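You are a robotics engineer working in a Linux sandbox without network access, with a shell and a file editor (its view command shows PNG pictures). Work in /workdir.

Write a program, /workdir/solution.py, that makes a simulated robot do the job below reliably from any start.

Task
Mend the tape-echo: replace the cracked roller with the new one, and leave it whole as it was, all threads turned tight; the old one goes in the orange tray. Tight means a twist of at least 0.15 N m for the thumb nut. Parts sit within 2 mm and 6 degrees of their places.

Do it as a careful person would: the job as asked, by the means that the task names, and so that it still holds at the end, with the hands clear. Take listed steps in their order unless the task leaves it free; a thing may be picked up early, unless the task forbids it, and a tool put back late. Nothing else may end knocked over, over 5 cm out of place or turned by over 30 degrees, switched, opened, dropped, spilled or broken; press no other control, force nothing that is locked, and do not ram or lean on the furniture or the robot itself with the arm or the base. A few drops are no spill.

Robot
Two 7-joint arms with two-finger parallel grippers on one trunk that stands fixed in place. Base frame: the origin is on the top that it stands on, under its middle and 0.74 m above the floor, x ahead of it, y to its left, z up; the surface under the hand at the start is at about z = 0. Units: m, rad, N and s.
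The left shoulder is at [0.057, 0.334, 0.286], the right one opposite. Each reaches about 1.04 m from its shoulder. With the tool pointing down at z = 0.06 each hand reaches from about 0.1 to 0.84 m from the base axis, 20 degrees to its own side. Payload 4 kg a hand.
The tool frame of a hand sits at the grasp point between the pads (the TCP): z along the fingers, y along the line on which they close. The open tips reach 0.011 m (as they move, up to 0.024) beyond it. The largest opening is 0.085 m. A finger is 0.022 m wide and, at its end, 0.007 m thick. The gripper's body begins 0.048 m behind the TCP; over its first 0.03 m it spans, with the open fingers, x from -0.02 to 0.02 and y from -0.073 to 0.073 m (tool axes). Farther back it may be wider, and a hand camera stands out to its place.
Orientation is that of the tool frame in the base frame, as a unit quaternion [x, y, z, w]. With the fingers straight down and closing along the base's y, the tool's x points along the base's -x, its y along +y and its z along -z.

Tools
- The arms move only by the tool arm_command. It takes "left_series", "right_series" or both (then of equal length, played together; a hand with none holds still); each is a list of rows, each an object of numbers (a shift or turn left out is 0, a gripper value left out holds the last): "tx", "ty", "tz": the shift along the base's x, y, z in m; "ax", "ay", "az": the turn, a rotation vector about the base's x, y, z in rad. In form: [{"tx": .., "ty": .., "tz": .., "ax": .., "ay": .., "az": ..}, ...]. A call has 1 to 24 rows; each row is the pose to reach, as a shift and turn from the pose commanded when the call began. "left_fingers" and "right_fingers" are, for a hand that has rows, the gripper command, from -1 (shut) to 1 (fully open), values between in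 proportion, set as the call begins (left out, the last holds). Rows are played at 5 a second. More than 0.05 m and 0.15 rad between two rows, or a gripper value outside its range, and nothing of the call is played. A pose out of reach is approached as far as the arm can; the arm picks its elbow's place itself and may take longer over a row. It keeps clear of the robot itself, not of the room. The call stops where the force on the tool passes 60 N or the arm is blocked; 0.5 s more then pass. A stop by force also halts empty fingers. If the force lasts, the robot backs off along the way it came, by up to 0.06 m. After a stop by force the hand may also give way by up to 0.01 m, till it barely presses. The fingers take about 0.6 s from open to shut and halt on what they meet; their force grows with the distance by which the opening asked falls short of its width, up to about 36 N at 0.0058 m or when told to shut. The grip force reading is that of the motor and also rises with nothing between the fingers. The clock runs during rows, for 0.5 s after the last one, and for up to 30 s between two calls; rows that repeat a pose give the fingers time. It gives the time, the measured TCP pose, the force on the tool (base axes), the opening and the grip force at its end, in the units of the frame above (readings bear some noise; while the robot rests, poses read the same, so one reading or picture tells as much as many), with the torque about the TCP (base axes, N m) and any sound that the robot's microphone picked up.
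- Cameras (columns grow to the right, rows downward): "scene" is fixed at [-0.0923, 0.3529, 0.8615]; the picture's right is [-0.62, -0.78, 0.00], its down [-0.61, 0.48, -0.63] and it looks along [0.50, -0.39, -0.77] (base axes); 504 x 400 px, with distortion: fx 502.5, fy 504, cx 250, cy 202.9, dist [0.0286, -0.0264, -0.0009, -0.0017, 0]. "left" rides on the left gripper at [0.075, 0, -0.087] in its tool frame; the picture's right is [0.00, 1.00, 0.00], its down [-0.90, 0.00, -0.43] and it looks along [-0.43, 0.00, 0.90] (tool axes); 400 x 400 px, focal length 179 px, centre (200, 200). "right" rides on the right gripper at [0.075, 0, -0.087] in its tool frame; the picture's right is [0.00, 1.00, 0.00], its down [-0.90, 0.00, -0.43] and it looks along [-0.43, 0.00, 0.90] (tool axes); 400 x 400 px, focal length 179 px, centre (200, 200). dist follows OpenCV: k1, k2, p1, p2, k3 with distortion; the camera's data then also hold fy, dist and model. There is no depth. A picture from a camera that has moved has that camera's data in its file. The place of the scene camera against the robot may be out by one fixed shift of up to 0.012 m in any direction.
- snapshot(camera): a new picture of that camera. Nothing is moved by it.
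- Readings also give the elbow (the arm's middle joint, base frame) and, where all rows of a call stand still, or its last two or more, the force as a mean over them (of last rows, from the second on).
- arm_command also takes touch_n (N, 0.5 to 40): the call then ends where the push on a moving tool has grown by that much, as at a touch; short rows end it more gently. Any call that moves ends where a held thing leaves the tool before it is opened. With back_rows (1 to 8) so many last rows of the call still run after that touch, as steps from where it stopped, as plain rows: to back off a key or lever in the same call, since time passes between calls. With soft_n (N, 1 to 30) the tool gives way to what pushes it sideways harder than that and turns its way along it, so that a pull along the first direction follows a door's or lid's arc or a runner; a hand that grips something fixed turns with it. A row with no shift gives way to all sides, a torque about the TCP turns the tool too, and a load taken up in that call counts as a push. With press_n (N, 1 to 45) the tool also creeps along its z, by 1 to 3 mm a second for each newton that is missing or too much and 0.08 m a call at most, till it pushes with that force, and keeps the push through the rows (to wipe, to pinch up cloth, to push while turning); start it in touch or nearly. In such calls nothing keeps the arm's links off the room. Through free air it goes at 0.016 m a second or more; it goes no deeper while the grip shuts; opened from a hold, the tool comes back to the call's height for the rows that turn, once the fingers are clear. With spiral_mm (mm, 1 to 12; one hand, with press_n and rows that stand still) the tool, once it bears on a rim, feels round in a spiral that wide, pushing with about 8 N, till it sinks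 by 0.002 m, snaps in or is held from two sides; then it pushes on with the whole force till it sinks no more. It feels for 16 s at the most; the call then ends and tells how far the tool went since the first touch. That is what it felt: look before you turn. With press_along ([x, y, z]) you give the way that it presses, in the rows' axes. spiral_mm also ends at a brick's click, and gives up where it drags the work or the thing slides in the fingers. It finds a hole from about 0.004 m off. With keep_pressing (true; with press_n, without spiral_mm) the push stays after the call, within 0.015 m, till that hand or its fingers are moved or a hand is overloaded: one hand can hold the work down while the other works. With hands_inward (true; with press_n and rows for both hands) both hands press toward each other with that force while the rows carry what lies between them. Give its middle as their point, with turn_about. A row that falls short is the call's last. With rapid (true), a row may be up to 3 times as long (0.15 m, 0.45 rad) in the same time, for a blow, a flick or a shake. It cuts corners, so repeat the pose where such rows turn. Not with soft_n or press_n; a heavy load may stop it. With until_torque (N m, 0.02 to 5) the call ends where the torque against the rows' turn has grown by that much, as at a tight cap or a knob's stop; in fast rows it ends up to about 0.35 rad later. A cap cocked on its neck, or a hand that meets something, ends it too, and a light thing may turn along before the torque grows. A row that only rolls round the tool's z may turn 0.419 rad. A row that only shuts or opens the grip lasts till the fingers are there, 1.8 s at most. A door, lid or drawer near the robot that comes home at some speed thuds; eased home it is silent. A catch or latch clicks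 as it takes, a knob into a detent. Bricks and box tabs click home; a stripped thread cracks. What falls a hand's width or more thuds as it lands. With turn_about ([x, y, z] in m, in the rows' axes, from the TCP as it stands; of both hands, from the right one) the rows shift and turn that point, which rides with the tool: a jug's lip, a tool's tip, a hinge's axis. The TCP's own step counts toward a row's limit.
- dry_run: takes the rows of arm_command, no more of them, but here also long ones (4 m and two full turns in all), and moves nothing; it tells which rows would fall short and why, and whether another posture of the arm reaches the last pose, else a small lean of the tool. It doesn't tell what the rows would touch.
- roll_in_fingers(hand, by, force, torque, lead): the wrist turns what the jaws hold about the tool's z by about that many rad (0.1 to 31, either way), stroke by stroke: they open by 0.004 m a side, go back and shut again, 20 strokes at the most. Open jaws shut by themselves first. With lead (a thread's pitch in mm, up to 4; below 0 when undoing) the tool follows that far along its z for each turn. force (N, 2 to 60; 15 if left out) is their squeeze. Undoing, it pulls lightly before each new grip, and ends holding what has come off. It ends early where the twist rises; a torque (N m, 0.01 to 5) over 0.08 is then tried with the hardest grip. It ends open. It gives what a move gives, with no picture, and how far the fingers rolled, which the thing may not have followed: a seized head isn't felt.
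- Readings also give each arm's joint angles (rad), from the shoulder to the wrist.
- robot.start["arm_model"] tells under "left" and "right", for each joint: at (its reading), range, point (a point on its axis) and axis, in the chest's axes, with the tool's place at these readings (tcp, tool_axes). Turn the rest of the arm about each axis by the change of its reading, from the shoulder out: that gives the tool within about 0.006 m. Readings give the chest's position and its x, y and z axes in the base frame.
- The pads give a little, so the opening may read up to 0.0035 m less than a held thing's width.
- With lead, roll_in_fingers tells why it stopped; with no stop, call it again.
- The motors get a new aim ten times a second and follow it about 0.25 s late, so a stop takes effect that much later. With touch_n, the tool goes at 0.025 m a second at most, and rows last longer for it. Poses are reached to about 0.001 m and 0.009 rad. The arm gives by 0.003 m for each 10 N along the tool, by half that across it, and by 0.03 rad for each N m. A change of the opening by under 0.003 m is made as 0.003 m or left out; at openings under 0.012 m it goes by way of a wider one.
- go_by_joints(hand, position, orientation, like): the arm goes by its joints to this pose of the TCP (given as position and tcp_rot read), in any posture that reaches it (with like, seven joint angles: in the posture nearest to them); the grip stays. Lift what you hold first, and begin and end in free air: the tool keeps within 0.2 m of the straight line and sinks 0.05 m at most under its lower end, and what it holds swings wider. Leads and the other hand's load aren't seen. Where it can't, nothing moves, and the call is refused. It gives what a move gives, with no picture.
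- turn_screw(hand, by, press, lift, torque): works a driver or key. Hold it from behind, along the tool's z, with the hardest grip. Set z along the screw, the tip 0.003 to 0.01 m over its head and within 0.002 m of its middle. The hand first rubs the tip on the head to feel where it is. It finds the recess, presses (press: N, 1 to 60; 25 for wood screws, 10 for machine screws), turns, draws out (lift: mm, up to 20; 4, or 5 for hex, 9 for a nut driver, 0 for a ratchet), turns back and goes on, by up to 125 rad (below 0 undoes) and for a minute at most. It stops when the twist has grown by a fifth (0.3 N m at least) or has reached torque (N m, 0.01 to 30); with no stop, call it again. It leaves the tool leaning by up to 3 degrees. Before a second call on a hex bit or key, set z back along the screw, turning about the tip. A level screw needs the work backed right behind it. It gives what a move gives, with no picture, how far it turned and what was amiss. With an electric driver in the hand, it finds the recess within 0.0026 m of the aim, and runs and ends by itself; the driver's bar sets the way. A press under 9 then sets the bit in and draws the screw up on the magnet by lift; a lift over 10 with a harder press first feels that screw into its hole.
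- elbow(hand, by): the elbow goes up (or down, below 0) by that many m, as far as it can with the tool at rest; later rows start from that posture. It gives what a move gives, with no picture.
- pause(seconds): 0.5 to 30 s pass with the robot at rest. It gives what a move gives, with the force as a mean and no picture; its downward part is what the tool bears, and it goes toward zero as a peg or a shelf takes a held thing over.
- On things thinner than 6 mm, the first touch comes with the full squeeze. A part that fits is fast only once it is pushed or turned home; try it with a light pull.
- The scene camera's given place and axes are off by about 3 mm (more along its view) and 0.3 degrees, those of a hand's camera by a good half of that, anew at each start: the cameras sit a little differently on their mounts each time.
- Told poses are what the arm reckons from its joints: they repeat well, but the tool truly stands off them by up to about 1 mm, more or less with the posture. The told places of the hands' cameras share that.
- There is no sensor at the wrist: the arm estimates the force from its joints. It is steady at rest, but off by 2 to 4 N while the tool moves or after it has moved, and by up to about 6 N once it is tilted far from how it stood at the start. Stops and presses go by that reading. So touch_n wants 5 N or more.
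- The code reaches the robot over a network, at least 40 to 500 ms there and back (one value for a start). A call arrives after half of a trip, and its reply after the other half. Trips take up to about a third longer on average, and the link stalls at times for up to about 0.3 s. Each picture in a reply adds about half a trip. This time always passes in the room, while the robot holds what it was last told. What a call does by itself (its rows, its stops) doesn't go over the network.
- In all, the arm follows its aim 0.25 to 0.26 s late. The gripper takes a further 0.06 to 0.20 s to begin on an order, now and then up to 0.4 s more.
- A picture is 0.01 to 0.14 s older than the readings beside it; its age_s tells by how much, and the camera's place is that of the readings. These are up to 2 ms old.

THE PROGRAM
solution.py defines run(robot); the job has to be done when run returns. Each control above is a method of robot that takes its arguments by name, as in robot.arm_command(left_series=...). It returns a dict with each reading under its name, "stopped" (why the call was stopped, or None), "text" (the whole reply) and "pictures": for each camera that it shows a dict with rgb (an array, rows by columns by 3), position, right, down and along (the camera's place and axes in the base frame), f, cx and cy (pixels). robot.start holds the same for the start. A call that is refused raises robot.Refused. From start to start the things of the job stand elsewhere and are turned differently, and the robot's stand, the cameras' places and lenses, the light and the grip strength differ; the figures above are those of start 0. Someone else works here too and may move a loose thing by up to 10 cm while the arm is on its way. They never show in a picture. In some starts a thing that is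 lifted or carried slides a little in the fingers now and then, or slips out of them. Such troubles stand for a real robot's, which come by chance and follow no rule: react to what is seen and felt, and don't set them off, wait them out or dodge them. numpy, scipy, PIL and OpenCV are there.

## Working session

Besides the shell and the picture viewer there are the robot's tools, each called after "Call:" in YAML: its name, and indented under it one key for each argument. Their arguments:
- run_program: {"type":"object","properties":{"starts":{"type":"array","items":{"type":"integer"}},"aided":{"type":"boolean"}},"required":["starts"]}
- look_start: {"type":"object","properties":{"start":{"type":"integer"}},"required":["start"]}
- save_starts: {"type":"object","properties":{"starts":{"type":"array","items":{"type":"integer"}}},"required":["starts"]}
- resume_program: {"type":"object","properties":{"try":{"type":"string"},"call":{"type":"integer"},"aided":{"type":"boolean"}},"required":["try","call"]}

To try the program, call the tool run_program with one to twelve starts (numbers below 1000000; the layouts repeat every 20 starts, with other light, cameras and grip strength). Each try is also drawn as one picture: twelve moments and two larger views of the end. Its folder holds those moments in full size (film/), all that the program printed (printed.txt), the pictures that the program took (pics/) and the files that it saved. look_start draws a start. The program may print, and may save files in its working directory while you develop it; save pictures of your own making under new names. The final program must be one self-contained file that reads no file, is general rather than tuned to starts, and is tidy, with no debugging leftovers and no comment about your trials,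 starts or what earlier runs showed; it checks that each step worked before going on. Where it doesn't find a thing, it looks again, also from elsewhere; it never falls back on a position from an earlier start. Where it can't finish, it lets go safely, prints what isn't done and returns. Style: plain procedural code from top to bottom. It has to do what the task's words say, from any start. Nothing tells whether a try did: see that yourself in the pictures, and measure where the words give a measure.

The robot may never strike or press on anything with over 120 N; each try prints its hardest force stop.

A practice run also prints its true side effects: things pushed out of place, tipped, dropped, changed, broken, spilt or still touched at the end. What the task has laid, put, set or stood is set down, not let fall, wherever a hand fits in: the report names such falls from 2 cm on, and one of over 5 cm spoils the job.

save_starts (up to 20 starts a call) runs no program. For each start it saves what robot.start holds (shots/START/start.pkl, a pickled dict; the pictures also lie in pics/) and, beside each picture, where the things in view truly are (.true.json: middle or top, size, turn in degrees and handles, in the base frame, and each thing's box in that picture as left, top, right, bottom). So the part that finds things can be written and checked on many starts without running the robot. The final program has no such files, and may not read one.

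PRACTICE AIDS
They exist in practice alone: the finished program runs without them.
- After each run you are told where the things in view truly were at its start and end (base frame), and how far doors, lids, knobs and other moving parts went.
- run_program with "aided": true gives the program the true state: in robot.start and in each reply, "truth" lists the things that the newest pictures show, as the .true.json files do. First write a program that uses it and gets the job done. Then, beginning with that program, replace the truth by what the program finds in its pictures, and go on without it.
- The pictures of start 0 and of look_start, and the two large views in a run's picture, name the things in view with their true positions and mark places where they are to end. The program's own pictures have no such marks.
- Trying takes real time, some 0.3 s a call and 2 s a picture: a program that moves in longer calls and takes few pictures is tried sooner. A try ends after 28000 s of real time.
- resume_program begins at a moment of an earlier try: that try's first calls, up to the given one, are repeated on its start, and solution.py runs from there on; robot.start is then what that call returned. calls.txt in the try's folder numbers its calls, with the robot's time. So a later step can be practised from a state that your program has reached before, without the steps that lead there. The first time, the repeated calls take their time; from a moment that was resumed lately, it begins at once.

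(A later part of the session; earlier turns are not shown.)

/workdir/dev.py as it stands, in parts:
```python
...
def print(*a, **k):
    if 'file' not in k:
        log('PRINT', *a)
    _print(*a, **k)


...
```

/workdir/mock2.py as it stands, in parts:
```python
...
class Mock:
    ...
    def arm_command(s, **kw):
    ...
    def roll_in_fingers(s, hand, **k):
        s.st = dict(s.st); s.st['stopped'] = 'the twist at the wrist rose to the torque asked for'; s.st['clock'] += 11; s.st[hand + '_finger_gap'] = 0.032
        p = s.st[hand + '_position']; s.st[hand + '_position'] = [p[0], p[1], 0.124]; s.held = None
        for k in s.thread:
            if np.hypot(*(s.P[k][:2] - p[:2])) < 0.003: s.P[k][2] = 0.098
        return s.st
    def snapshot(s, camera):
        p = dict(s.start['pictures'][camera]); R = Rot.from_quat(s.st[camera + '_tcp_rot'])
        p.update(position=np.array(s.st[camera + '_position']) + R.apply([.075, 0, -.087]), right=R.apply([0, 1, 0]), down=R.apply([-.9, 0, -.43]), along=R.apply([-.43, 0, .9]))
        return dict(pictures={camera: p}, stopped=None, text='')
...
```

Call:
run_program:
  starts: [152,153,154,155,156,157,158,159,161,168,173,176]

```text
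start 152: the program ran to its end; ended at 782 s after 360 calls; force stops 0; side effects: none; picture: runs/030_start152/film.png
truly, at the start (base frame, m): new roller middle [0.42, 0.232, 0.015], turned -36.0 degrees; head cover middle [0.313, 0.07, 0.079], turned -90.0 degrees; thumb nut middle [0.313, 0.152, 0.105], turned -90.0 degrees; thumb nut middle [0.313, -0.012, 0.105], turned -90.0 degrees; orange tray top [0.42, -0.155, 0.013], turned -90.0 degrees; echo blend knob middle [0.384, 0.0, 0.067], turned to 0.0 degrees (shut -135.0, open 135.0); scrap tray middle [0.42, -0.155, 0.021], turned -90.0 degrees; echo speed knob middle [0.384, 0.07, 0.067], turned to 0.0 degrees (shut -135.0, open 135.0); leaflet middle [0.607, 0.072, 0.133], turned -92.0 degrees; echo repeats knob middle [0.384, 0.14, 0.067], turned to 0.0 degrees (shut -135.0, open 135.0); tape echo middle [0.325, 0.07, 0.06], turned -90.0 degrees; green parts board middle [0.335, 0.07, 0.005], turned -90.0 degrees; drum key middle [0.829, 0.399, 0.066], turned -70.0 degrees; drum tension gauge middle [0.86, 0.26, 0.112], turned -90.0 degrees
truly, at the end (base frame, m): head cover middle [0.313, 0.069, 0.079], turned -90.0 degrees; thumb nut middle [0.312, 0.151, 0.105], turned -37.0 degrees; thumb nut middle [0.312, -0.013, 0.105], turned -42.0 degrees; cracked roller middle [0.421, -0.156, 0.019], turned -63.0 degrees; orange tray top [0.42, -0.156, 0.013], turned -90.0 degrees
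truly, parts that move: echo blend knob turns from -135 (shut) to 135 (open) degrees: 0 at the start, 0 to 0 on the way, 0 at the end; echo speed knob turns from -135 (shut) to 135 (open) degrees: 0 at the start, 0 to 0 on the way, 0 at the end; echo repeats knob turns from -135 (shut) to 135 (open) degrees: 0 at the start, 0 to 0 on the way, 0 at the end
Mishap: the cap did not snap home.
The echo is mended.

start 153: the program ran to its end; ended at 818 s after 358 calls; force stops 0; side effects: none; picture: runs/030_start153/film.png
truly, at the start (base frame, m): new roller middle [0.419, 0.155, 0.015], turned -47.0 degrees; head cover middle [0.263, 0.02, 0.079], turned -90.0 degrees; thumb nut middle [0.263, 0.102, 0.105], turned -90.0 degrees; thumb nut middle [0.263, -0.062, 0.105], turned -90.0 degrees; orange tray top [0.37, -0.205, 0.013], turned -90.0 degrees; echo repeats knob middle [0.334, 0.09, 0.067], turned to 0.0 degrees (shut -135.0, open 135.0); echo speed knob middle [0.334, 0.02, 0.067], turned to 0.0 degrees (shut -135.0, open 135.0); echo blend knob middle [0.334, -0.05, 0.067], turned to 0.0 degrees (shut -135.0, open 135.0); scrap tray middle [0.37, -0.205, 0.021], turned -90.0 degrees; leaflet middle [0.557, -0.003, 0.133], turned -89.0 degrees; tape echo middle [0.275, 0.02, 0.06], turned -90.0 degrees; green parts board middle [0.285, 0.02, 0.005], turned -90.0 degrees
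truly, at the end (base frame, m): head cover middle [0.262, 0.019, 0.079], turned -89.0 degrees; thumb nut middle [0.261, 0.102, 0.105], turned -34.0 degrees; thumb nut middle [0.262, -0.062, 0.105], turned -26.0 degrees; cracked roller middle [0.372, -0.205, 0.019], turned -63.0 degrees; orange tray top [0.37, -0.206, 0.013], turned -90.0 degrees
truly, parts that move: echo repeats knob turns from -135 (shut) to 135 (open) degrees: 0 at the start, 0 to 0 on the way, 0 at the end; echo speed knob turns from -135 (shut) to 135 (open) degrees: 0 at the start, 0 to 0 on the way, 0 at the end; echo blend knob turns from -135 (shut) to 135 (open) degrees: 0 at the start, 0 to 0 on the way, 0 at the end
Mishap: the cap did not snap home.
The echo is mended.

start 154: the program ran to its end; ended at 645 s after 312 calls; force stops 0; side effects: none; picture: runs/030_start154/film.png
truly, at the start (base frame, m): new roller middle [0.443, 0.119, 0.015], turned 93.0 degrees; head cover middle [0.313, 0.07, 0.079], turned -90.0 degrees; thumb nut middle [0.313, 0.152, 0.105], turned -90.0 degrees; thumb nut middle [0.313, -0.012, 0.105], turned -90.0 degrees; orange tray top [0.42, -0.155, 0.013], turned -90.0 degrees; echo repeats knob middle [0.384, 0.14, 0.067], turned to 0.0 degrees (shut -135.0, open 135.0); leaflet middle [0.611, 0.124, 0.133], turned -91.0 degrees; echo speed knob middle [0.384, 0.07, 0.067], turned to 0.0 degrees (shut -135.0, open 135.0); echo blend knob middle [0.384, 0.0, 0.067], turned to 0.0 degrees (shut -135.0, open 135.0); scrap tray middle [0.42, -0.155, 0.021], turned -90.0 degrees; tape echo middle [0.325, 0.07, 0.06], turned -90.0 degrees; green parts board middle [0.335, 0.07, 0.005], turned -90.0 degrees; drum tension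 gauge middle [0.86, 0.26, 0.112], turned -90.0 degrees; drum key middle [0.829, 0.399, 0.066], turned -70.0 degrees
truly, at the end (base frame, m): head cover middle [0.312, 0.07, 0.079], turned -90.0 degrees; thumb nut middle [0.311, 0.152, 0.105], turned -26.0 degrees; thumb nut middle [0.312, -0.012, 0.105], turned -40.0 degrees; cracked roller middle [0.419, -0.155, 0.019], turned -63.0 degrees; address label middle [0.113, 0.74, 0.075], turned -90.0 degrees
truly, parts that move: echo repeats knob turns from -135 (shut) to 135 (open) degrees: 0 at the start, 0 to 0 on the way, -0 at the end; echo speed knob turns from -135 (shut) to 135 (open) degrees: 0 at the start, 0 to 0 on the way, -0 at the end; echo blend knob turns from -135 (shut) to 135 (open) degrees: 0 at the start, 0 to 0 on the way, -0 at the end
The echo is mended.

start 155: the program ran to its end; ended at 730 s after 351 calls; force stops 0; side effects: none; picture: runs/030_start155/film.png
truly, at the start (base frame, m): new roller middle [0.426, 0.215, 0.015], turned -46.0 degrees; head cover middle [0.263, 0.02, 0.079], turned -90.0 degrees; thumb nut middle [0.263, 0.102, 0.105], turned -90.0 degrees; thumb nut middle [0.263, -0.062, 0.105], turned -90.0 degrees; orange tray top [0.37, -0.205, 0.013], turned -90.0 degrees; echo blend knob middle [0.334, -0.05, 0.067], turned to 0.0 degrees (shut -135.0, open 135.0); echo repeats knob middle [0.334, 0.09, 0.067], turned to 0.0 degrees (shut -135.0, open 135.0); scrap tray middle [0.37, -0.205, 0.021], turned -90.0 degrees; leaflet middle [0.555, 0.02, 0.133], turned -90.0 degrees; echo speed knob middle [0.334, 0.02, 0.067], turned to 0.0 degrees (shut -135.0, open 135.0); tape echo middle [0.275, 0.02, 0.06], turned -90.0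 degrees; green parts board middle [0.285, 0.02, 0.005], turned -90.0 degrees
truly, at the end (base frame, m): head cover middle [0.261, 0.017, 0.079], turned -90.0 degrees; thumb nut middle [0.261, 0.1, 0.105], turned -38.0 degrees; thumb nut middle [0.26, -0.064, 0.105], turned -42.0 degrees; cracked roller middle [0.37, -0.204, 0.019], turned -63.0 degrees; orange tray top [0.37, -0.205, 0.013], turned -90.0 degrees
truly, parts that move: echo blend knob turns from -135 (shut) to 135 (open) degrees: 0 at the start, 0 to 0 on the way, 0 at the end; echo repeats knob turns from -135 (shut) to 135 (open) degrees: 0 at the start, 0 to 0 on the way, 0 at the end; echo speed knob turns from -135 (shut) to 135 (open) degrees: 0 at the start, 0 to 0 on the way, 0 at the end
Mishap: the right nut did not catch its thread.
Mishap: the right nut slipped out of the fingers.
The echo is mended.

start 156: the program ran to its end; ended at 630 s after 313 calls; force stops 0; side effects: none; picture: runs/030_start156/film.png
truly, at the start (base frame, m): new roller middle [0.47, 0.164, 0.015], turned 60.0 degrees; head cover middle [0.313, -0.03, 0.079], turned -90.0 degrees; thumb nut middle [0.313, 0.052, 0.105], turned -90.0 degrees; thumb nut middle [0.313, -0.112, 0.105], turned -90.0 degrees; orange tray top [0.42, -0.255, 0.013], turned -90.0 degrees; echo blend knob middle [0.384, -0.1, 0.067], turned to 0.0 degrees (shut -135.0, open 135.0); echo repeats knob middle [0.384, 0.04, 0.067], turned to 0.0 degrees (shut -135.0, open 135.0); echo speed knob middle [0.384, -0.03, 0.067], turned to 0.0 degrees (shut -135.0, open 135.0); scrap tray middle [0.42, -0.255, 0.021], turned -90.0 degrees; leaflet middle [0.609, -0.044, 0.133], turned -89.0 degrees; tape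 echo middle [0.325, -0.03, 0.06], turned -90.0 degrees; green parts board middle [0.335, -0.03, 0.005], turned -90.0 degrees
truly, at the end (base frame, m): new roller middle [0.305, -0.075, 0.07], turned 33.0 degrees; head cover middle [0.313, -0.03, 0.079], turned -90.0 degrees; thumb nut middle [0.313, 0.052, 0.105], turned -31.0 degrees; thumb nut middle [0.312, -0.112, 0.105], turned -40.0 degrees; cracked roller middle [0.42, -0.255, 0.019], turned -63.0 degrees; orange tray top [0.42, -0.255, 0.013], turned -90.0 degrees; scrap tray middle [0.42, -0.255, 0.021], turned -90.0 degrees
truly, parts that move: echo blend knob turns from -135 (shut) to 135 (open) degrees: 0 at the start, 0 to 0 on the way, -0 at the end; echo repeats knob turns from -135 (shut) to 135 (open) degrees: 0 at the start, 0 to 0 on the way, -0 at the end; echo speed knob turns from -135 (shut) to 135 (open) degrees: 0 at the start, 0 to 0 on the way, -0 at the end
The echo is mended.

start 157: the program ran to its end; ended at 658 s after 315 calls; force stops 0; side effects: none; picture: runs/030_start157/film.png
truly, at the start (base frame, m): new roller middle [0.394, 0.237, 0.015], turned 108.0 degrees; head cover middle [0.313, 0.07, 0.079], turned -90.0 degrees; thumb nut middle [0.313, 0.152, 0.105], turned -90.0 degrees; thumb nut middle [0.313, -0.012, 0.105], turned -90.0 degrees; orange tray top [0.42, -0.155, 0.013], turned -90.0 degrees; echo blend knob middle [0.384, 0.0, 0.067], turned to 0.0 degrees (shut -135.0, open 135.0); echo repeats knob middle [0.384, 0.14, 0.067], turned to 0.0 degrees (shut -135.0, open 135.0); echo speed knob middle [0.384, 0.07, 0.067], turned to 0.0 degrees (shut -135.0, open 135.0); tape echo middle [0.325, 0.07, 0.06], turned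 -90.0 degrees; scrap tray middle [0.42, -0.155, 0.021], turned -90.0 degrees; green parts board middle [0.335, 0.07, 0.005], turned -90.0 degrees; leaflet middle [0.609, 0.103, 0.133], turned -90.0 degrees
truly, at the end (base frame, m): head cover middle [0.312, 0.069, 0.079], turned -90.0 degrees; thumb nut middle [0.311, 0.152, 0.105], turned -70.0 degrees; thumb nut middle [0.312, -0.012, 0.105], turned -40.0 degrees; cracked roller middle [0.42, -0.155, 0.019], turned -70.0 degrees
truly, parts that move: echo blend knob turns from -135 (shut) to 135 (open) degrees: 0 at the start, 0 to 0 on the way, -0 at the end; echo repeats knob turns from -135 (shut) to 135 (open) degrees: 0 at the start, 0 to 0 on the way, -0 at the end; echo speed knob turns from -135 (shut) to 135 (open) degrees: 0 at the start, 0 to 0 on the way, -0 at the end
The echo is mended.

start 158: the program ran to its end; ended at 753 s after 312 calls; force stops 0; side effects: none; picture: runs/030_start158/film.png
truly, at the start (base frame, m): new roller middle [0.372, 0.218, 0.015], turned -13.0 degrees; head cover middle [0.313, 0.02, 0.079], turned -90.0 degrees; thumb nut middle [0.313, 0.102, 0.105], turned -90.0 degrees; thumb nut middle [0.313, -0.062, 0.105], turned -90.0 degrees; orange tray top [0.42, -0.205, 0.013], turned -90.0 degrees; echo blend knob middle [0.384, -0.05, 0.067], turned to 0.0 degrees (shut -135.0, open 135.0); echo repeats knob middle [0.384, 0.09, 0.067], turned to 0.0 degrees (shut -135.0, open 135.0); echo speed knob middle [0.384, 0.02, 0.067], turned to 0.0 degrees (shut -135.0, open 135.0); scrap tray middle [0.42, -0.205, 0.021], turned -90.0 degrees; tape echo middle [0.325, 0.02, 0.06], turned -90.0 degrees; drum key middle [0.829, 0.349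, 0.066], turned -70.0 degrees; leaflet middle [0.61, -0.017, 0.133], turned -90.0 degrees; green parts board middle [0.335, 0.02, 0.005], turned -90.0 degrees; drum tension gauge middle [0.86, 0.21, 0.112], turned -90.0 degrees
truly, at the end (base frame, m): head cover middle [0.312, 0.019, 0.079], turned -89.0 degrees; thumb nut middle [0.312, 0.102, 0.105], turned -31.0 degrees; thumb nut middle [0.312, -0.062, 0.105], turned -28.0 degrees; cracked roller middle [0.421, -0.205, 0.019], turned -63.0 degrees; orange tray top [0.42, -0.206, 0.013], turned -90.0 degrees
truly, parts that move: echo blend knob turns from -135 (shut) to 135 (open) degrees: 0 at the start, 0 to 0 on the way, 0 at the end; echo repeats knob turns from -135 (shut) to 135 (open) degrees: 0 at the start, 0 to 0 on the way, 0 at the end; echo speed knob turns from -135 (shut) to 135 (open) degrees: 0 at the start, 0 to 0 on the way, 0 at the end
The echo is mended.

start 159: the program ran to its end; ended at 705 s after 337 calls; force stops 0; side effects: none; picture: runs/030_start159/film.png
truly, at the start (base frame, m): new roller middle [0.407, 0.22, 0.015], turned -170.0 degrees; head cover middle [0.313, 0.02, 0.079], turned -90.0 degrees; thumb nut middle [0.313, 0.102, 0.105], turned -90.0 degrees; thumb nut middle [0.313, -0.062, 0.105], turned -90.0 degrees; orange tray top [0.42, -0.205, 0.013], turned -90.0 degrees; echo blend knob middle [0.384, -0.05, 0.067], turned to 0.0 degrees (shut -135.0, open 135.0); echo speed knob middle [0.384, 0.02, 0.067], turned to 0.0 degrees (shut -135.0, open 135.0); scrap tray middle [0.42, -0.205, 0.021], turned -90.0 degrees; leaflet middle [0.609, 0.046, 0.133], turned -87.0 degrees; echo repeats knob middle [0.384, 0.09, 0.067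], turned to 0.0 degrees (shut -135.0, open 135.0); tape echo middle [0.325, 0.02, 0.06], turned -90.0 degrees; green parts board middle [0.335, 0.02, 0.005], turned -90.0 degrees; drum key middle [0.829, 0.349, 0.066], turned -70.0 degrees; drum tension gauge middle [0.86, 0.21, 0.112], turned -90.0 degrees
truly, at the end (base frame, m): head cover middle [0.312, 0.02, 0.079], turned -89.0 degrees; thumb nut middle [0.312, 0.102, 0.105], turned -41.0 degrees; thumb nut middle [0.312, -0.062, 0.105], turned -31.0 degrees; cracked roller middle [0.42, -0.205, 0.019], turned -72.0 degrees; orange tray top [0.42, -0.205, 0.013], turned -90.0 degrees; label feeder middle [0.156, 0.69, 0.038], turned -90.0 degrees
truly, parts that move: echo blend knob turns from -135 (shut) to 135 (open) degrees: 0 at the start, 0 to 0 on the way, 0 at the end; echo speed knob turns from -135 (shut) to 135 (open) degrees: 0 at the start, 0 to 0 on the way, 0 at the end; echo repeats knob turns from -135 (shut) to 135 (open) degrees: 0 at the start, 0 to 0 on the way, 0 at the end
Mishap: the cover slipped out of the fingers.
The echo is mended.

start 161: the program ran to its end; ended at 651 s after 312 calls; force stops 0; side effects: none; picture: runs/030_start161/film.png
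truly, at the start (base frame, m): new roller middle [0.404, 0.07, 0.015], turned -63.0 degrees; head cover middle [0.263, -0.03, 0.079], turned -90.0 degrees; thumb nut middle [0.263, 0.052, 0.105], turned -90.0 degrees; thumb nut middle [0.263, -0.112, 0.105], turned -90.0 degrees; orange tray top [0.37, -0.255, 0.013], turned -90.0 degrees; echo repeats knob middle [0.334, 0.04, 0.067], turned to 0.0 degrees (shut -135.0, open 135.0); leaflet middle [0.562, -0.04, 0.133], turned -92.0 degrees; echo speed knob middle [0.334, -0.03, 0.067], turned to 0.0 degrees (shut -135.0, open 135.0); echo blend knob middle [0.334, -0.1, 0.067], turned to 0.0 degrees (shut -135.0, open 135.0); scrap tray middle [0.37, -0.255, 0.021], turned -90.0 degrees; tape echo middle [0.275, -0.03, 0.06], turned -90.0 degrees; green parts board middle [0.285, -0.03, 0.005], turned -90.0 degrees; drum tension gauge middle [0.81, 0.16, 0.112], turned -90.0 degrees; drum key middle [0.779, 0.299, 0.066], turned -70.0 degrees
truly, at the end (base frame, m): new roller middle [0.255, -0.074, 0.07], turned -89.0 degrees; head cover middle [0.263, -0.029, 0.079], turned -90.0 degrees; thumb nut middle [0.262, 0.053, 0.105], turned -34.0 degrees; thumb nut middle [0.262, -0.111, 0.105], turned -36.0 degrees; cracked roller middle [0.369, -0.254, 0.019], turned -63.0 degrees; orange tray top [0.37, -0.255, 0.013], turned -90.0 degrees; scrap tray middle [0.37, -0.255, 0.021], turned -90.0 degrees
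truly, parts that move: echo repeats knob turns from -135 (shut) to 135 (open) degrees: 0 at the start, 0 to 0 on the way, -0 at the end; echo speed knob turns from -135 (shut) to 135 (open) degrees: 0 at the start, 0 to 0 on the way, -0 at the end; echo blend knob turns from -135 (shut) to 135 (open) degrees: 0 at the start, 0 to 0 on the way, -0 at the end
The echo is mended.

start 168: the program ran to its end; ended at 702 s after 316 calls; force stops 0; side effects: none; picture: runs/030_start168/film.png
truly, at the start (base frame, m): new roller middle [0.414, 0.06, 0.015], turned -91.0 degrees; head cover middle [0.263, -0.08, 0.079], turned -90.0 degrees; thumb nut middle [0.263, 0.002, 0.105], turned -90.0 degrees; thumb nut middle [0.263, -0.162, 0.105], turned -90.0 degrees; orange tray top [0.37, -0.305, 0.013], turned -90.0 degrees; echo repeats knob middle [0.334, -0.01, 0.067], turned to 0.0 degrees (shut -135.0, open 135.0); leaflet middle [0.553, -0.104, 0.133], turned -88.0 degrees; scrap tray middle [0.37, -0.305, 0.021], turned -90.0 degrees; echo speed knob middle [0.334, -0.08, 0.067], turned to 0.0 degrees (shut -135.0, open 135.0); echo blend knob middle [0.334, -0.15, 0.067], turned to 0.0 degrees (shut -135.0, open 135.0); tape echo middle [0.275, -0.08, 0.06], turned -90.0 degrees; green parts board middle [0.285, -0.08, 0.005], turned -90.0 degrees; drum tension gauge middle [0.81, 0.11, 0.112], turned -90.0 degrees; drum key middle [0.779, 0.249, 0.066], turned -70.0 degrees
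truly, at the end (base frame, m): new roller middle [0.255, -0.126, 0.07], turned -117.0 degrees; head cover middle [0.262, -0.08, 0.079], turned -90.0 degrees; thumb nut middle [0.262, 0.001, 0.105], turned -38.0 degrees; thumb nut middle [0.262, -0.163, 0.105], turned -37.0 degrees; cracked roller middle [0.37, -0.304, 0.019], turned -63.0 degrees; orange tray top [0.37, -0.305, 0.013], turned -90.0 degrees; scrap tray middle [0.37, -0.305, 0.021], turned -90.0 degrees; label feeder middle [0.106, 0.59, 0.038], turned -90.0 degrees
truly, parts that move: echo repeats knob turns from -135 (shut) to 135 (open) degrees: 0 at the start, 0 to 0 on the way, 0 at the end; echo speed knob turns from -135 (shut) to 135 (open) degrees: 0 at the start, 0 to 0 on the way, 0 at the end; echo blend knob turns from -135 (shut) to 135 (open) degrees: 0 at the start, 0 to 0 on the way, 0 at the end
The echo is mended.

start 173: the program ran to its end; ended at 635 s after 315 calls; force stops 0; side effects: none; picture: runs/030_start173/film.png
truly, at the start (base frame, m): new roller middle [0.419, 0.155, 0.015], turned -47.0 degrees; head cover middle [0.263, 0.02, 0.079], turned -90.0 degrees; thumb nut middle [0.263, 0.102, 0.105], turned -90.0 degrees; thumb nut middle [0.263, -0.062, 0.105], turned -90.0 degrees; orange tray top [0.37, -0.205, 0.013], turned -90.0 degrees; echo repeats knob middle [0.334, 0.09, 0.067], turned to 0.0 degrees (shut -135.0, open 135.0); scrap tray middle [0.37, -0.205, 0.021], turned -90.0 degrees; echo speed knob middle [0.334, 0.02, 0.067], turned to 0.0 degrees (shut -135.0, open 135.0); leaflet middle [0.557, -0.003, 0.133], turned -89.0 degrees; echo blend knob middle [0.334, -0.05, 0.067], turned to 0.0 degrees (shut -135.0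, open 135.0); tape echo middle [0.275, 0.02, 0.06], turned -90.0 degrees; green parts board middle [0.285, 0.02, 0.005], turned -90.0 degrees
truly, at the end (base frame, m): head cover middle [0.262, 0.019, 0.079], turned -90.0 degrees; thumb nut middle [0.262, 0.102, 0.105], turned -32.0 degrees; thumb nut middle [0.262, -0.062, 0.105], turned -34.0 degrees; cracked roller middle [0.371, -0.204, 0.019], turned -63.0 degrees; orange tray top [0.37, -0.206, 0.013], turned -90.0 degrees
truly, parts that move: echo repeats knob turns from -135 (shut) to 135 (open) degrees: 0 at the start, 0 to 0 on the way, -0 at the end; echo speed knob turns from -135 (shut) to 135 (open) degrees: 0 at the start, 0 to 0 on the way, -0 at the end; echo blend knob turns from -135 (shut) to 135 (open) degrees: 0 at the start, 0 to 0 on the way, -0 at the end
The echo is mended.

start 176: the program ran to its end; ended at 657 s after 323 calls; force stops 0; side effects: none; picture: runs/030_start176/film.png
truly, at the start (base frame, m): new roller middle [0.47, 0.164, 0.015], turned 60.0 degrees; head cover middle [0.313, -0.03, 0.079], turned -90.0 degrees; thumb nut middle [0.313, 0.052, 0.105], turned -90.0 degrees; thumb nut middle [0.313, -0.112, 0.105], turned -90.0 degrees; orange tray top [0.42, -0.255, 0.013], turned -90.0 degrees; echo repeats knob middle [0.384, 0.04, 0.067], turned to 0.0 degrees (shut -135.0, open 135.0); echo blend knob middle [0.384, -0.1, 0.067], turned to 0.0 degrees (shut -135.0, open 135.0); scrap tray middle [0.42, -0.255, 0.021], turned -90.0 degrees; echo speed knob middle [0.384, -0.03, 0.067], turned to 0.0 degrees (shut -135.0, open 135.0); leaflet middle [0.609, -0.044, 0.133], turned -89.0 degrees; tape echo middle [0.325, -0.03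, 0.06], turned -90.0 degrees; green parts board middle [0.335, -0.03, 0.005], turned -90.0 degrees
truly, at the end (base frame, m): new roller middle [0.305, -0.075, 0.07], turned 33.0 degrees; head cover middle [0.313, -0.029, 0.079], turned -90.0 degrees; thumb nut middle [0.313, 0.052, 0.105], turned -40.0 degrees; thumb nut middle [0.312, -0.112, 0.105], turned -37.0 degrees; cracked roller middle [0.419, -0.254, 0.019], turned -63.0 degrees; orange tray top [0.42, -0.255, 0.013], turned -90.0 degrees; scrap tray middle [0.42, -0.255, 0.021], turned -90.0 degrees
truly, parts that move: echo repeats knob turns from -135 (shut) to 135 (open) degrees: 0 at the start, 0 to 0 on the way, -0 at the end; echo blend knob turns from -135 (shut) to 135 (open) degrees: 0 at the start, 0 to 0 on the way, -0 at the end; echo speed knob turns from -135 (shut) to 135 (open) degrees: 0 at the start, 0 to 0 on the way, -0 at the end
The echo is mended.
```

```bash
cd /workdir; for s in 152 153 154 155 156 157 158 159 161 168 173 176; do echo "== $s: $(grep -B1 roll_in runs/030_start$s/calls.txt | tr '\n' '|')"; done; sed -n 240,315p runs/030_start157/calls.txt | tr '\n' '|'; echo; grep -h -i "torque asked" runs/0*/printed.txt | cut -c1-400 | tail -5; cat dev.py | head -60
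```

```text
== 152: 314 631.0 s arm_command|315 642.9 s roll_in_fingers|--|351 755.0 s arm_command|352 767.5 s roll_in_fingers|
== 153: 313 665.0 s arm_command|314 677.0 s roll_in_fingers|--|349 790.5 s arm_command|350 802.0 s roll_in_fingers|
== 154: 267 508.1 s arm_command|268 519.9 s roll_in_fingers|--|303 620.0 s arm_command|304 632.1 s roll_in_fingers|
== 155: 276 531.4 s arm_command|277 543.3 s roll_in_fingers|--|342 704.6 s arm_command|343 716.9 s roll_in_fingers|
== 156: 268 499.4 s arm_command|269 510.5 s roll_in_fingers|--|304 606.0 s arm_command|305 617.1 s roll_in_fingers|
== 157: 270 514.3 s arm_command|271 530.8 s roll_in_fingers|--|306 631.4 s arm_command|307 643.7 s roll_in_fingers|
== 158: 267 601.0 s arm_command|268 612.8 s roll_in_fingers|--|303 725.8 s arm_command|304 737.2 s roll_in_fingers|
== 159: 292 563.6 s arm_command|293 576.2 s roll_in_fingers|--|328 679.8 s arm_command|329 691.2 s roll_in_fingers|
== 161: 267 516.1 s arm_command|268 527.0 s roll_in_fingers|--|303 626.3 s arm_command|304 637.5 s roll_in_fingers|
== 168: 270 558.5 s arm_command|271 570.3 s roll_in_fingers|--|307 679.2 s arm_command|308 690.1 s roll_in_fingers|
== 173: 270 499.6 s arm_command|271 511.0 s roll_in_fingers|--|306 611.4 s arm_command|307 623.0 s roll_in_fingers|
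== 176: 278 526.6 s arm_command|279 537.9 s roll_in_fingers|--|314 634.1 s arm_command|315 645.3 s roll_in_fingers|
240 423.5 s arm_command|241 425.4 s arm_command|242 425.5 s snapshot|243 426.6 s arm_command|244 426.7 s snapshot|245 428.2 s arm_command|246 430.0 s arm_command|247 431.4 s arm_command|248 432.9 s arm_command|249 433.7 s arm_command|250 435.1 s arm_command|251 435.9 s arm_command|252 437.7 s arm_command|253 438.5 s arm_command|254 443.5 s arm_command|255 444.3 s arm_command|256 445.6 s arm_command|257 446.4 s arm_command|258 451.6 s arm_command|259 456.9 s arm_command|260 462.3 s arm_command|261 467.6 s arm_command|262 472.9 s arm_command|263 478.1 s arm_command|264 483.2 s arm_command|265 488.5 s arm_command|266 494.0 s arm_command|267 500.1 s arm_command|268 505.3 s arm_command|269 510.9 s arm_command|270 514.3 s arm_command|271 530.8 s roll_in_fingers|272 531.6 s arm_command|273 533.1 s arm_command|274 535.3 s arm_command|275 536.1 s arm_command|276 538.1 s arm_command|277 540.0 s arm_command|278 540.1 s snapshot|279 541.1 s arm_command|280 541.2 s snapshot|281 542.8 s arm_command|282 544.4 s arm_command|283 545.6 s arm_command|284 546.8 s arm_command|285 547.7 s arm_command|286 549.2 s arm_command|287 550.1 s arm_command|288 552.1 s arm_command|289 552.9 s arm_command|290 558.1 s arm_command|291 559.0 s arm_command|292 560.4 s arm_command|293 561.2 s arm_command|294 566.8 s arm_command|295 572.3 s arm_command|296 578.1 s arm_command|297 583.7 s arm_command|298 589.1 s arm_command|299 594.8 s arm_command|300 600.3 s arm_command|301 605.8 s arm_command|302 611.3 s arm_command|303 616.9 s arm_command|304 622.3 s arm_command|305 627.9 s arm_command|306 631.4 s arm_command|307 643.7 s roll_in_fingers|308 644.7 s arm_command|309 646.1 s arm_command|310 648.2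 s arm_command|311 649.0 s arm_command|312 650.2 s arm_command|313 651.6 s arm_command|314 654.7 s arm_command|315 657.5 s arm_command|
[566.4 4727] roll l p=[0.263, -0.0616, 0.1246] e=[0.0, 0.0, 0.0] yaw=89.3/89.3 t=[0.5, 0.5] q7=0.33 el=[0.2, 0.16, 0.64] F=[-1.2, 0.0, -0.8] Mz=-0.1 gap=0.0353 ff=0.0 ['fingers rolled: 10.105', 'strokes: 6', 'stopped: the twist at the wrist rose to the torque asked for']
[577.7 4752] roll l p=[0.2629, -0.0617, 0.1245] e=[0.0, 0.0, 0.0] yaw=87.6/87.6 t=[0.4, 0.4] q7=0.351 el=[0.2, 0.16, 0.64] F=[-1.1, 1.7, -0.4] Mz=0.03 gap=0.0353 ff=0.1 ['fingers rolled: 0.0', 'strokes: 2', 'stopped: the twist at the wrist rose to the torque asked for']


# ================================================================ DEV WRAPPER
import pickle, time, traceback
RESUME = None
STOP_AFTER = None
MAX_CALLS, MAX_CLOCK = 900, 1500
D = dict(n=0, k=0, truth=None, t0=None, last=None, errs=[])
TRUE = {'left nut': 'thumb nut', 'right nut': 'thumb nut', 'old roller': 'cracked roller', 'new roller': 'new roller',
        'spacer': 'brass spacer', 'cap': 'spindle cap', 'cover': 'head cover', 'tray': 'scrap tray'}


def log(*a):
    with open('log.txt', 'a') as f:
        print(*a, file=f)


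class Proxy:
    def __init__(s, robot):
        s.robot, s.start, s.Refused = robot, robot.start, robot.Refused
        D['t0'] = robot.start['clock']; D['last'] = robot.start; D['truth'] = robot.start.get('truth')

    def __getattr__(s, k):
        def call(**kw):
            D['n'] += 1
            if D['n'] > MAX_CALLS or D['last']['clock'] - D['t0'] > MAX_CLOCK:
                raise SystemExit('budget')
            try:
                r = getattr(s.robot, k)(**kw)
            except s.Refused as e:
                log(f"{D['n']} REFUSED {k} {e} {kw}")
                raise
            if 'truth' in r:
                D['truth'] = r['truth']
            if k == 'snapshot':
                D['k'] += 1
                return r
            D['last'] = r
            h = job['hand']
            skip = ('left_', 'right_', 'chest', 'clock', 'left joints', 'right joints')
            extra = [l for l in r['text'].split('\n') if not l.startswith(skip)]
            m = measured_of(r, h)
            opts = {a: (round(b, 2) if isinstance(b, float) else b) for a, b in kw.items() if 'series' not in a and a != 'hand'}
            n = len(kw.get(h + '_series', []))
            z = Rotation.from_quat(r[h + '_tcp_rot']).apply([0, 0, 1])
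            log(f"{D['n']} [{r['clock']:.1f}|{time.time() % 1e4:.0f}] {k[:4]} {h[0]} n{n} {np.round(m[:3], 4).tolist()} y={np.degrees(m[3]):.1f} l={np.degrees(np.arcsin(min(1, np.hypot(z[0], z[1])))):.1f}"
                f" F={r[h + '_force']} g={r[h + '_finger_gap']} ff={r[h + '_finger_force']} {opts or ''} {extra or ''}")
            return r
        return call


def measured_of(r, h):
    x, y, _ = Rotation.from_quat(r[h + '_tcp_rot']).apply([-1, 0, 0])
    return np.append(r[h + '_position'], nearest_turn(np.arctan2(y, x), SIDE[h] * (2.0 - r[h + '_joint angles'][6]), 2 * np.pi))


_look, _see, _see_round, _run = look, see, see_round, run


def look():
```

View /workdir/runs/030_start155/film.png

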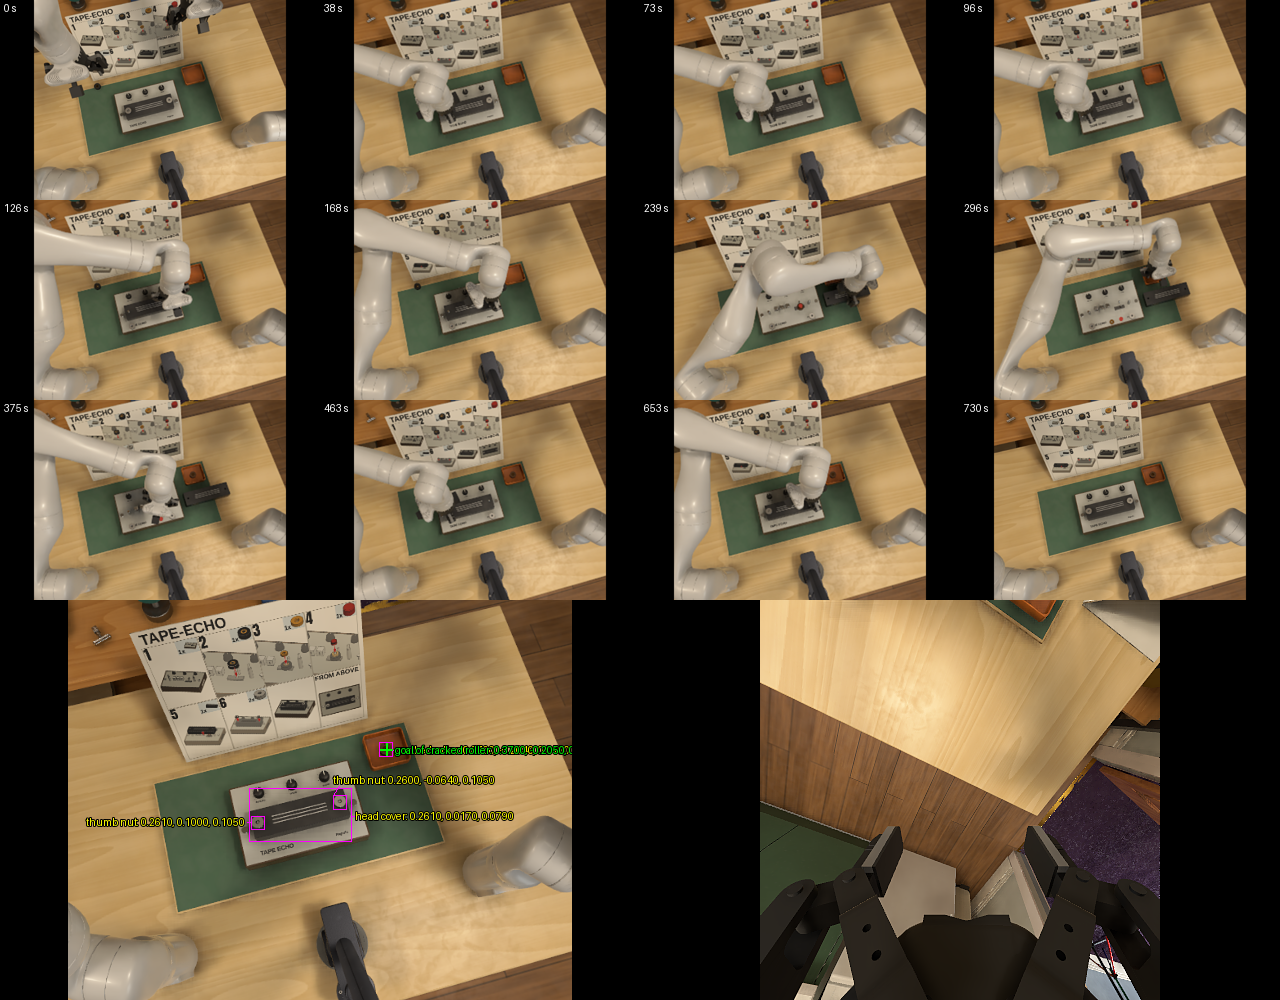

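View /workdir/runs/030_start157/film.png

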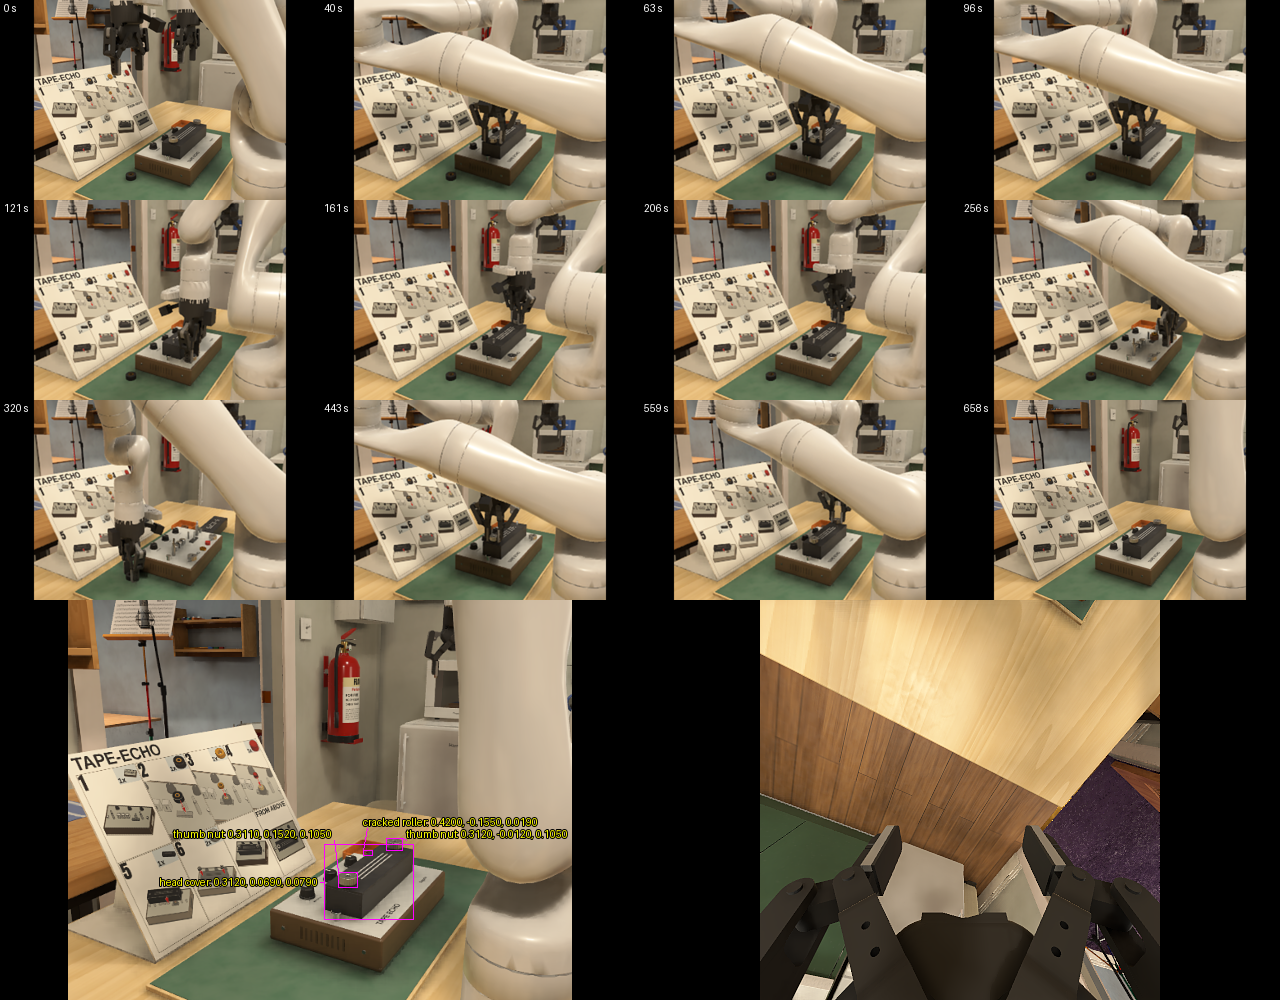

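```bash
cd /workdir && cat > probe.py <<'E'
import numpy as np
from scipy.spatial.transform import Rotation
def show(tag, r):
    x, y, _ = Rotation.from_quat(r['left_tcp_rot']).apply([-1, 0, 0])
    extra = [l for l in r['text'].split('\n') if not l.startswith(('left_', 'right_', 'chest', 'clock'))]
    print(tag, r['clock'], r['left_position'], 'yaw %.1f' % np.degrees(np.arctan2(y, x)), 'M', r['left_moment'],
          'gap', r['left_finger_gap'], 'ff', r['left_finger_force'], extra)
def run(robot):
    show('start', robot.start)
    show('roll', robot.roll_in_fingers(hand='left', by=10, torque=0.22, lead=1.0))
    show('open', robot.arm_command(left_series=[{}] * 3))
    show('shut', robot.arm_command(left_series=[{}] * 4, left_fingers=-1))
    for i in range(8):
        r = robot.arm_command(left_series=[{'az': -0.012}] * 3)
        show('step', r)
        if abs(r['left_moment'][2]) > 0.24:
            break
    show('open', robot.arm_command(left_series=[{}] * 4, left_fingers=-0.15))
    robot.arm_command(left_series=[{'tz': 0.03}, {'tz': 0.06}])
    robot.snapshot(camera='left')
E
cp probe.py solution.py
```

```text
(no output)
```

Call:
resume_program:
  try: "030_start157"
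  call: 270

```text
start 157: the program ran to its end; ended at 543 s after 11 calls; force stops 0; side effects: none; picture: runs/031_start157/film.png
truly, at the start (base frame, m): new roller middle [0.394, 0.237, 0.015], turned 108.0 degrees; head cover middle [0.313, 0.07, 0.079], turned -90.0 degrees; thumb nut middle [0.313, 0.152, 0.105], turned -90.0 degrees; thumb nut middle [0.313, -0.012, 0.105], turned -90.0 degrees; orange tray top [0.42, -0.155, 0.013], turned -90.0 degrees; echo blend knob middle [0.384, 0.0, 0.067], turned to 0.0 degrees (shut -135.0, open 135.0); echo repeats knob middle [0.384, 0.14, 0.067], turned to 0.0 degrees (shut -135.0, open 135.0); echo speed knob middle [0.384, 0.07, 0.067], turned to 0.0 degrees (shut -135.0, open 135.0); tape echo middle [0.325, 0.07, 0.06], turned -90.0 degrees; scrap tray middle [0.42, -0.155, 0.021], turned -90.0 degrees; green parts board middle [0.335, 0.07, 0.005], turned -90.0 degrees; leaflet middle [0.609, 0.103, 0.133], turned -90.0 degrees
truly, at the end (base frame, m): head cover middle [0.312, 0.069, 0.079], turned -90.0 degrees; thumb nut middle [0.311, 0.152, 0.105], turned -79.0 degrees; thumb nut middle [0.257, -0.01, 0.066], turned -72.0 degrees; cracked roller middle [0.421, -0.155, 0.019], turned -70.0 degrees; echo repeats knob middle [0.382, 0.141, 0.067], turned to -0.0 degrees (shut -135.0, open 135.0); echo speed knob middle [0.383, 0.071, 0.067], turned to -0.0 degrees (shut -135.0, open 135.0); tape echo middle [0.324, 0.07, 0.06], turned -90.0 degrees; green parts board middle [0.335, 0.07, 0.005], turned -90.0 degrees; echo blend knob middle [0.383, 0.001, 0.067], turned to -0.0 degrees (shut -135.0, open 135.0); leaflet middle [0.609, 0.103, 0.133], turned -90.0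 degrees; scrap tray middle [0.42, -0.156, 0.021], turned -90.0 degrees
truly, parts that move: echo blend knob turns from -135 (shut) to 135 (open) degrees: 0 at the start, 0 to 0 on the way, -0 at the end; echo repeats knob turns from -135 (shut) to 135 (open) degrees: 0 at the start, 0 to 0 on the way, -0 at the end; echo speed knob turns from -135 (shut) to 135 (open) degrees: 0 at the start, 0 to 0 on the way, -0 at the end
start 514.3 [0.3104, 0.1516, 0.1216] yaw 82.8 M [0.33, -0.17, 0.04] gap 0.0352 ff 0.1 ["left joints allow a turn about the tool's z of: [3.491, -5.585]"]
roll 531.0 [0.3111, 0.1525, 0.1218] yaw 83.8 M [0.15, -0.02, -0.03] gap 0.0352 ff 0.0 ['fingers rolled: 0.838', 'strokes: 2', 'stopped: the twist at the wrist rose to the torque asked for']
open 532.3 [0.3111, 0.1525, 0.1218] yaw 83.8 M [0.15, -0.03, -0.02] gap 0.0352 ff 0.0 ["left joints allow a turn about the tool's z of: [3.491, -5.585]"]
shut 534.1 [0.3112, 0.1525, 0.1219] yaw 83.9 M [0.19, 0.01, -0.09] gap 0.0231 ff 36.8 ["left joints allow a turn about the tool's z of: [3.491, -5.585]"]
step 535.3 [0.3112, 0.1525, 0.1219] yaw 83.8 M [0.19, 0.15, 0.12] gap 0.0231 ff 36.7 ["left joints allow a turn about the tool's z of: [3.491, -5.585]"]
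step 536.5 [0.3112, 0.1526, 0.1219] yaw 83.2 M [0.13, -0.06, 0.23] gap 0.0231 ff 36.6 ["left joints allow a turn about the tool's z of: [3.491, -5.585]"]
step 537.8 [0.3112, 0.1526, 0.1218] yaw 82.5 M [0.21, 0.15, 0.24] gap 0.0231 ff 36.5 ["left joints allow a turn about the tool's z of: [3.491, -5.76]"]
step 539.0 [0.3112, 0.1527, 0.1218] yaw 81.9 M [0.2, 0.19, 0.24] gap 0.0237 ff 37.3 ["left joints allow a turn about the tool's z of: [3.491, -5.76]"]
step 540.2 [0.3112, 0.1527, 0.1218] yaw 81.1 M [0.25, -0.12, 0.34] gap 0.0237 ff 37.0 ["left joints allow a turn about the tool's z of: [3.491, -5.76]"]
open 541.9 [0.3112, 0.1527, 0.1218] yaw 80.6 M [0.19, -0.08, 0.01] gap 0.036 ff 0.0 ["left joints allow a turn about the tool's z of: [3.491, -5.76]"]
```

```bash
cd /workdir && cp core.py solution.py && cmp solution.py runs/030_start157/solution.py && echo restored
```

```text
restored
```

```bash
cd /workdir && cmp solution.py runs/029_start140/solution.py && cmp solution.py runs/030_start176/solution.py && echo "identical to the tested file"; grep -n -i -E "open\(|pickle|truth|debug|import " solution.py; grep -n "print(" solution.py; awk 'length>120' solution.py | wc -l
```

```text
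identical to the tested file
7:import cv2
8:import numpy as np
9:from scipy.optimize import least_squares
10:from scipy.spatial.transform import Rotation
11:from scipy.special import erf
1097:            print(f'Mishap: {mishap}.')
1110:            print(f'Stopped: {trouble}. Not done:', ', '.join(rest[0] for rest in STEPS[index:]) + '.')
1113:        print('The echo is mended.')
1117:        print(f'The hand could not be drawn back: {trouble}.')
0
```

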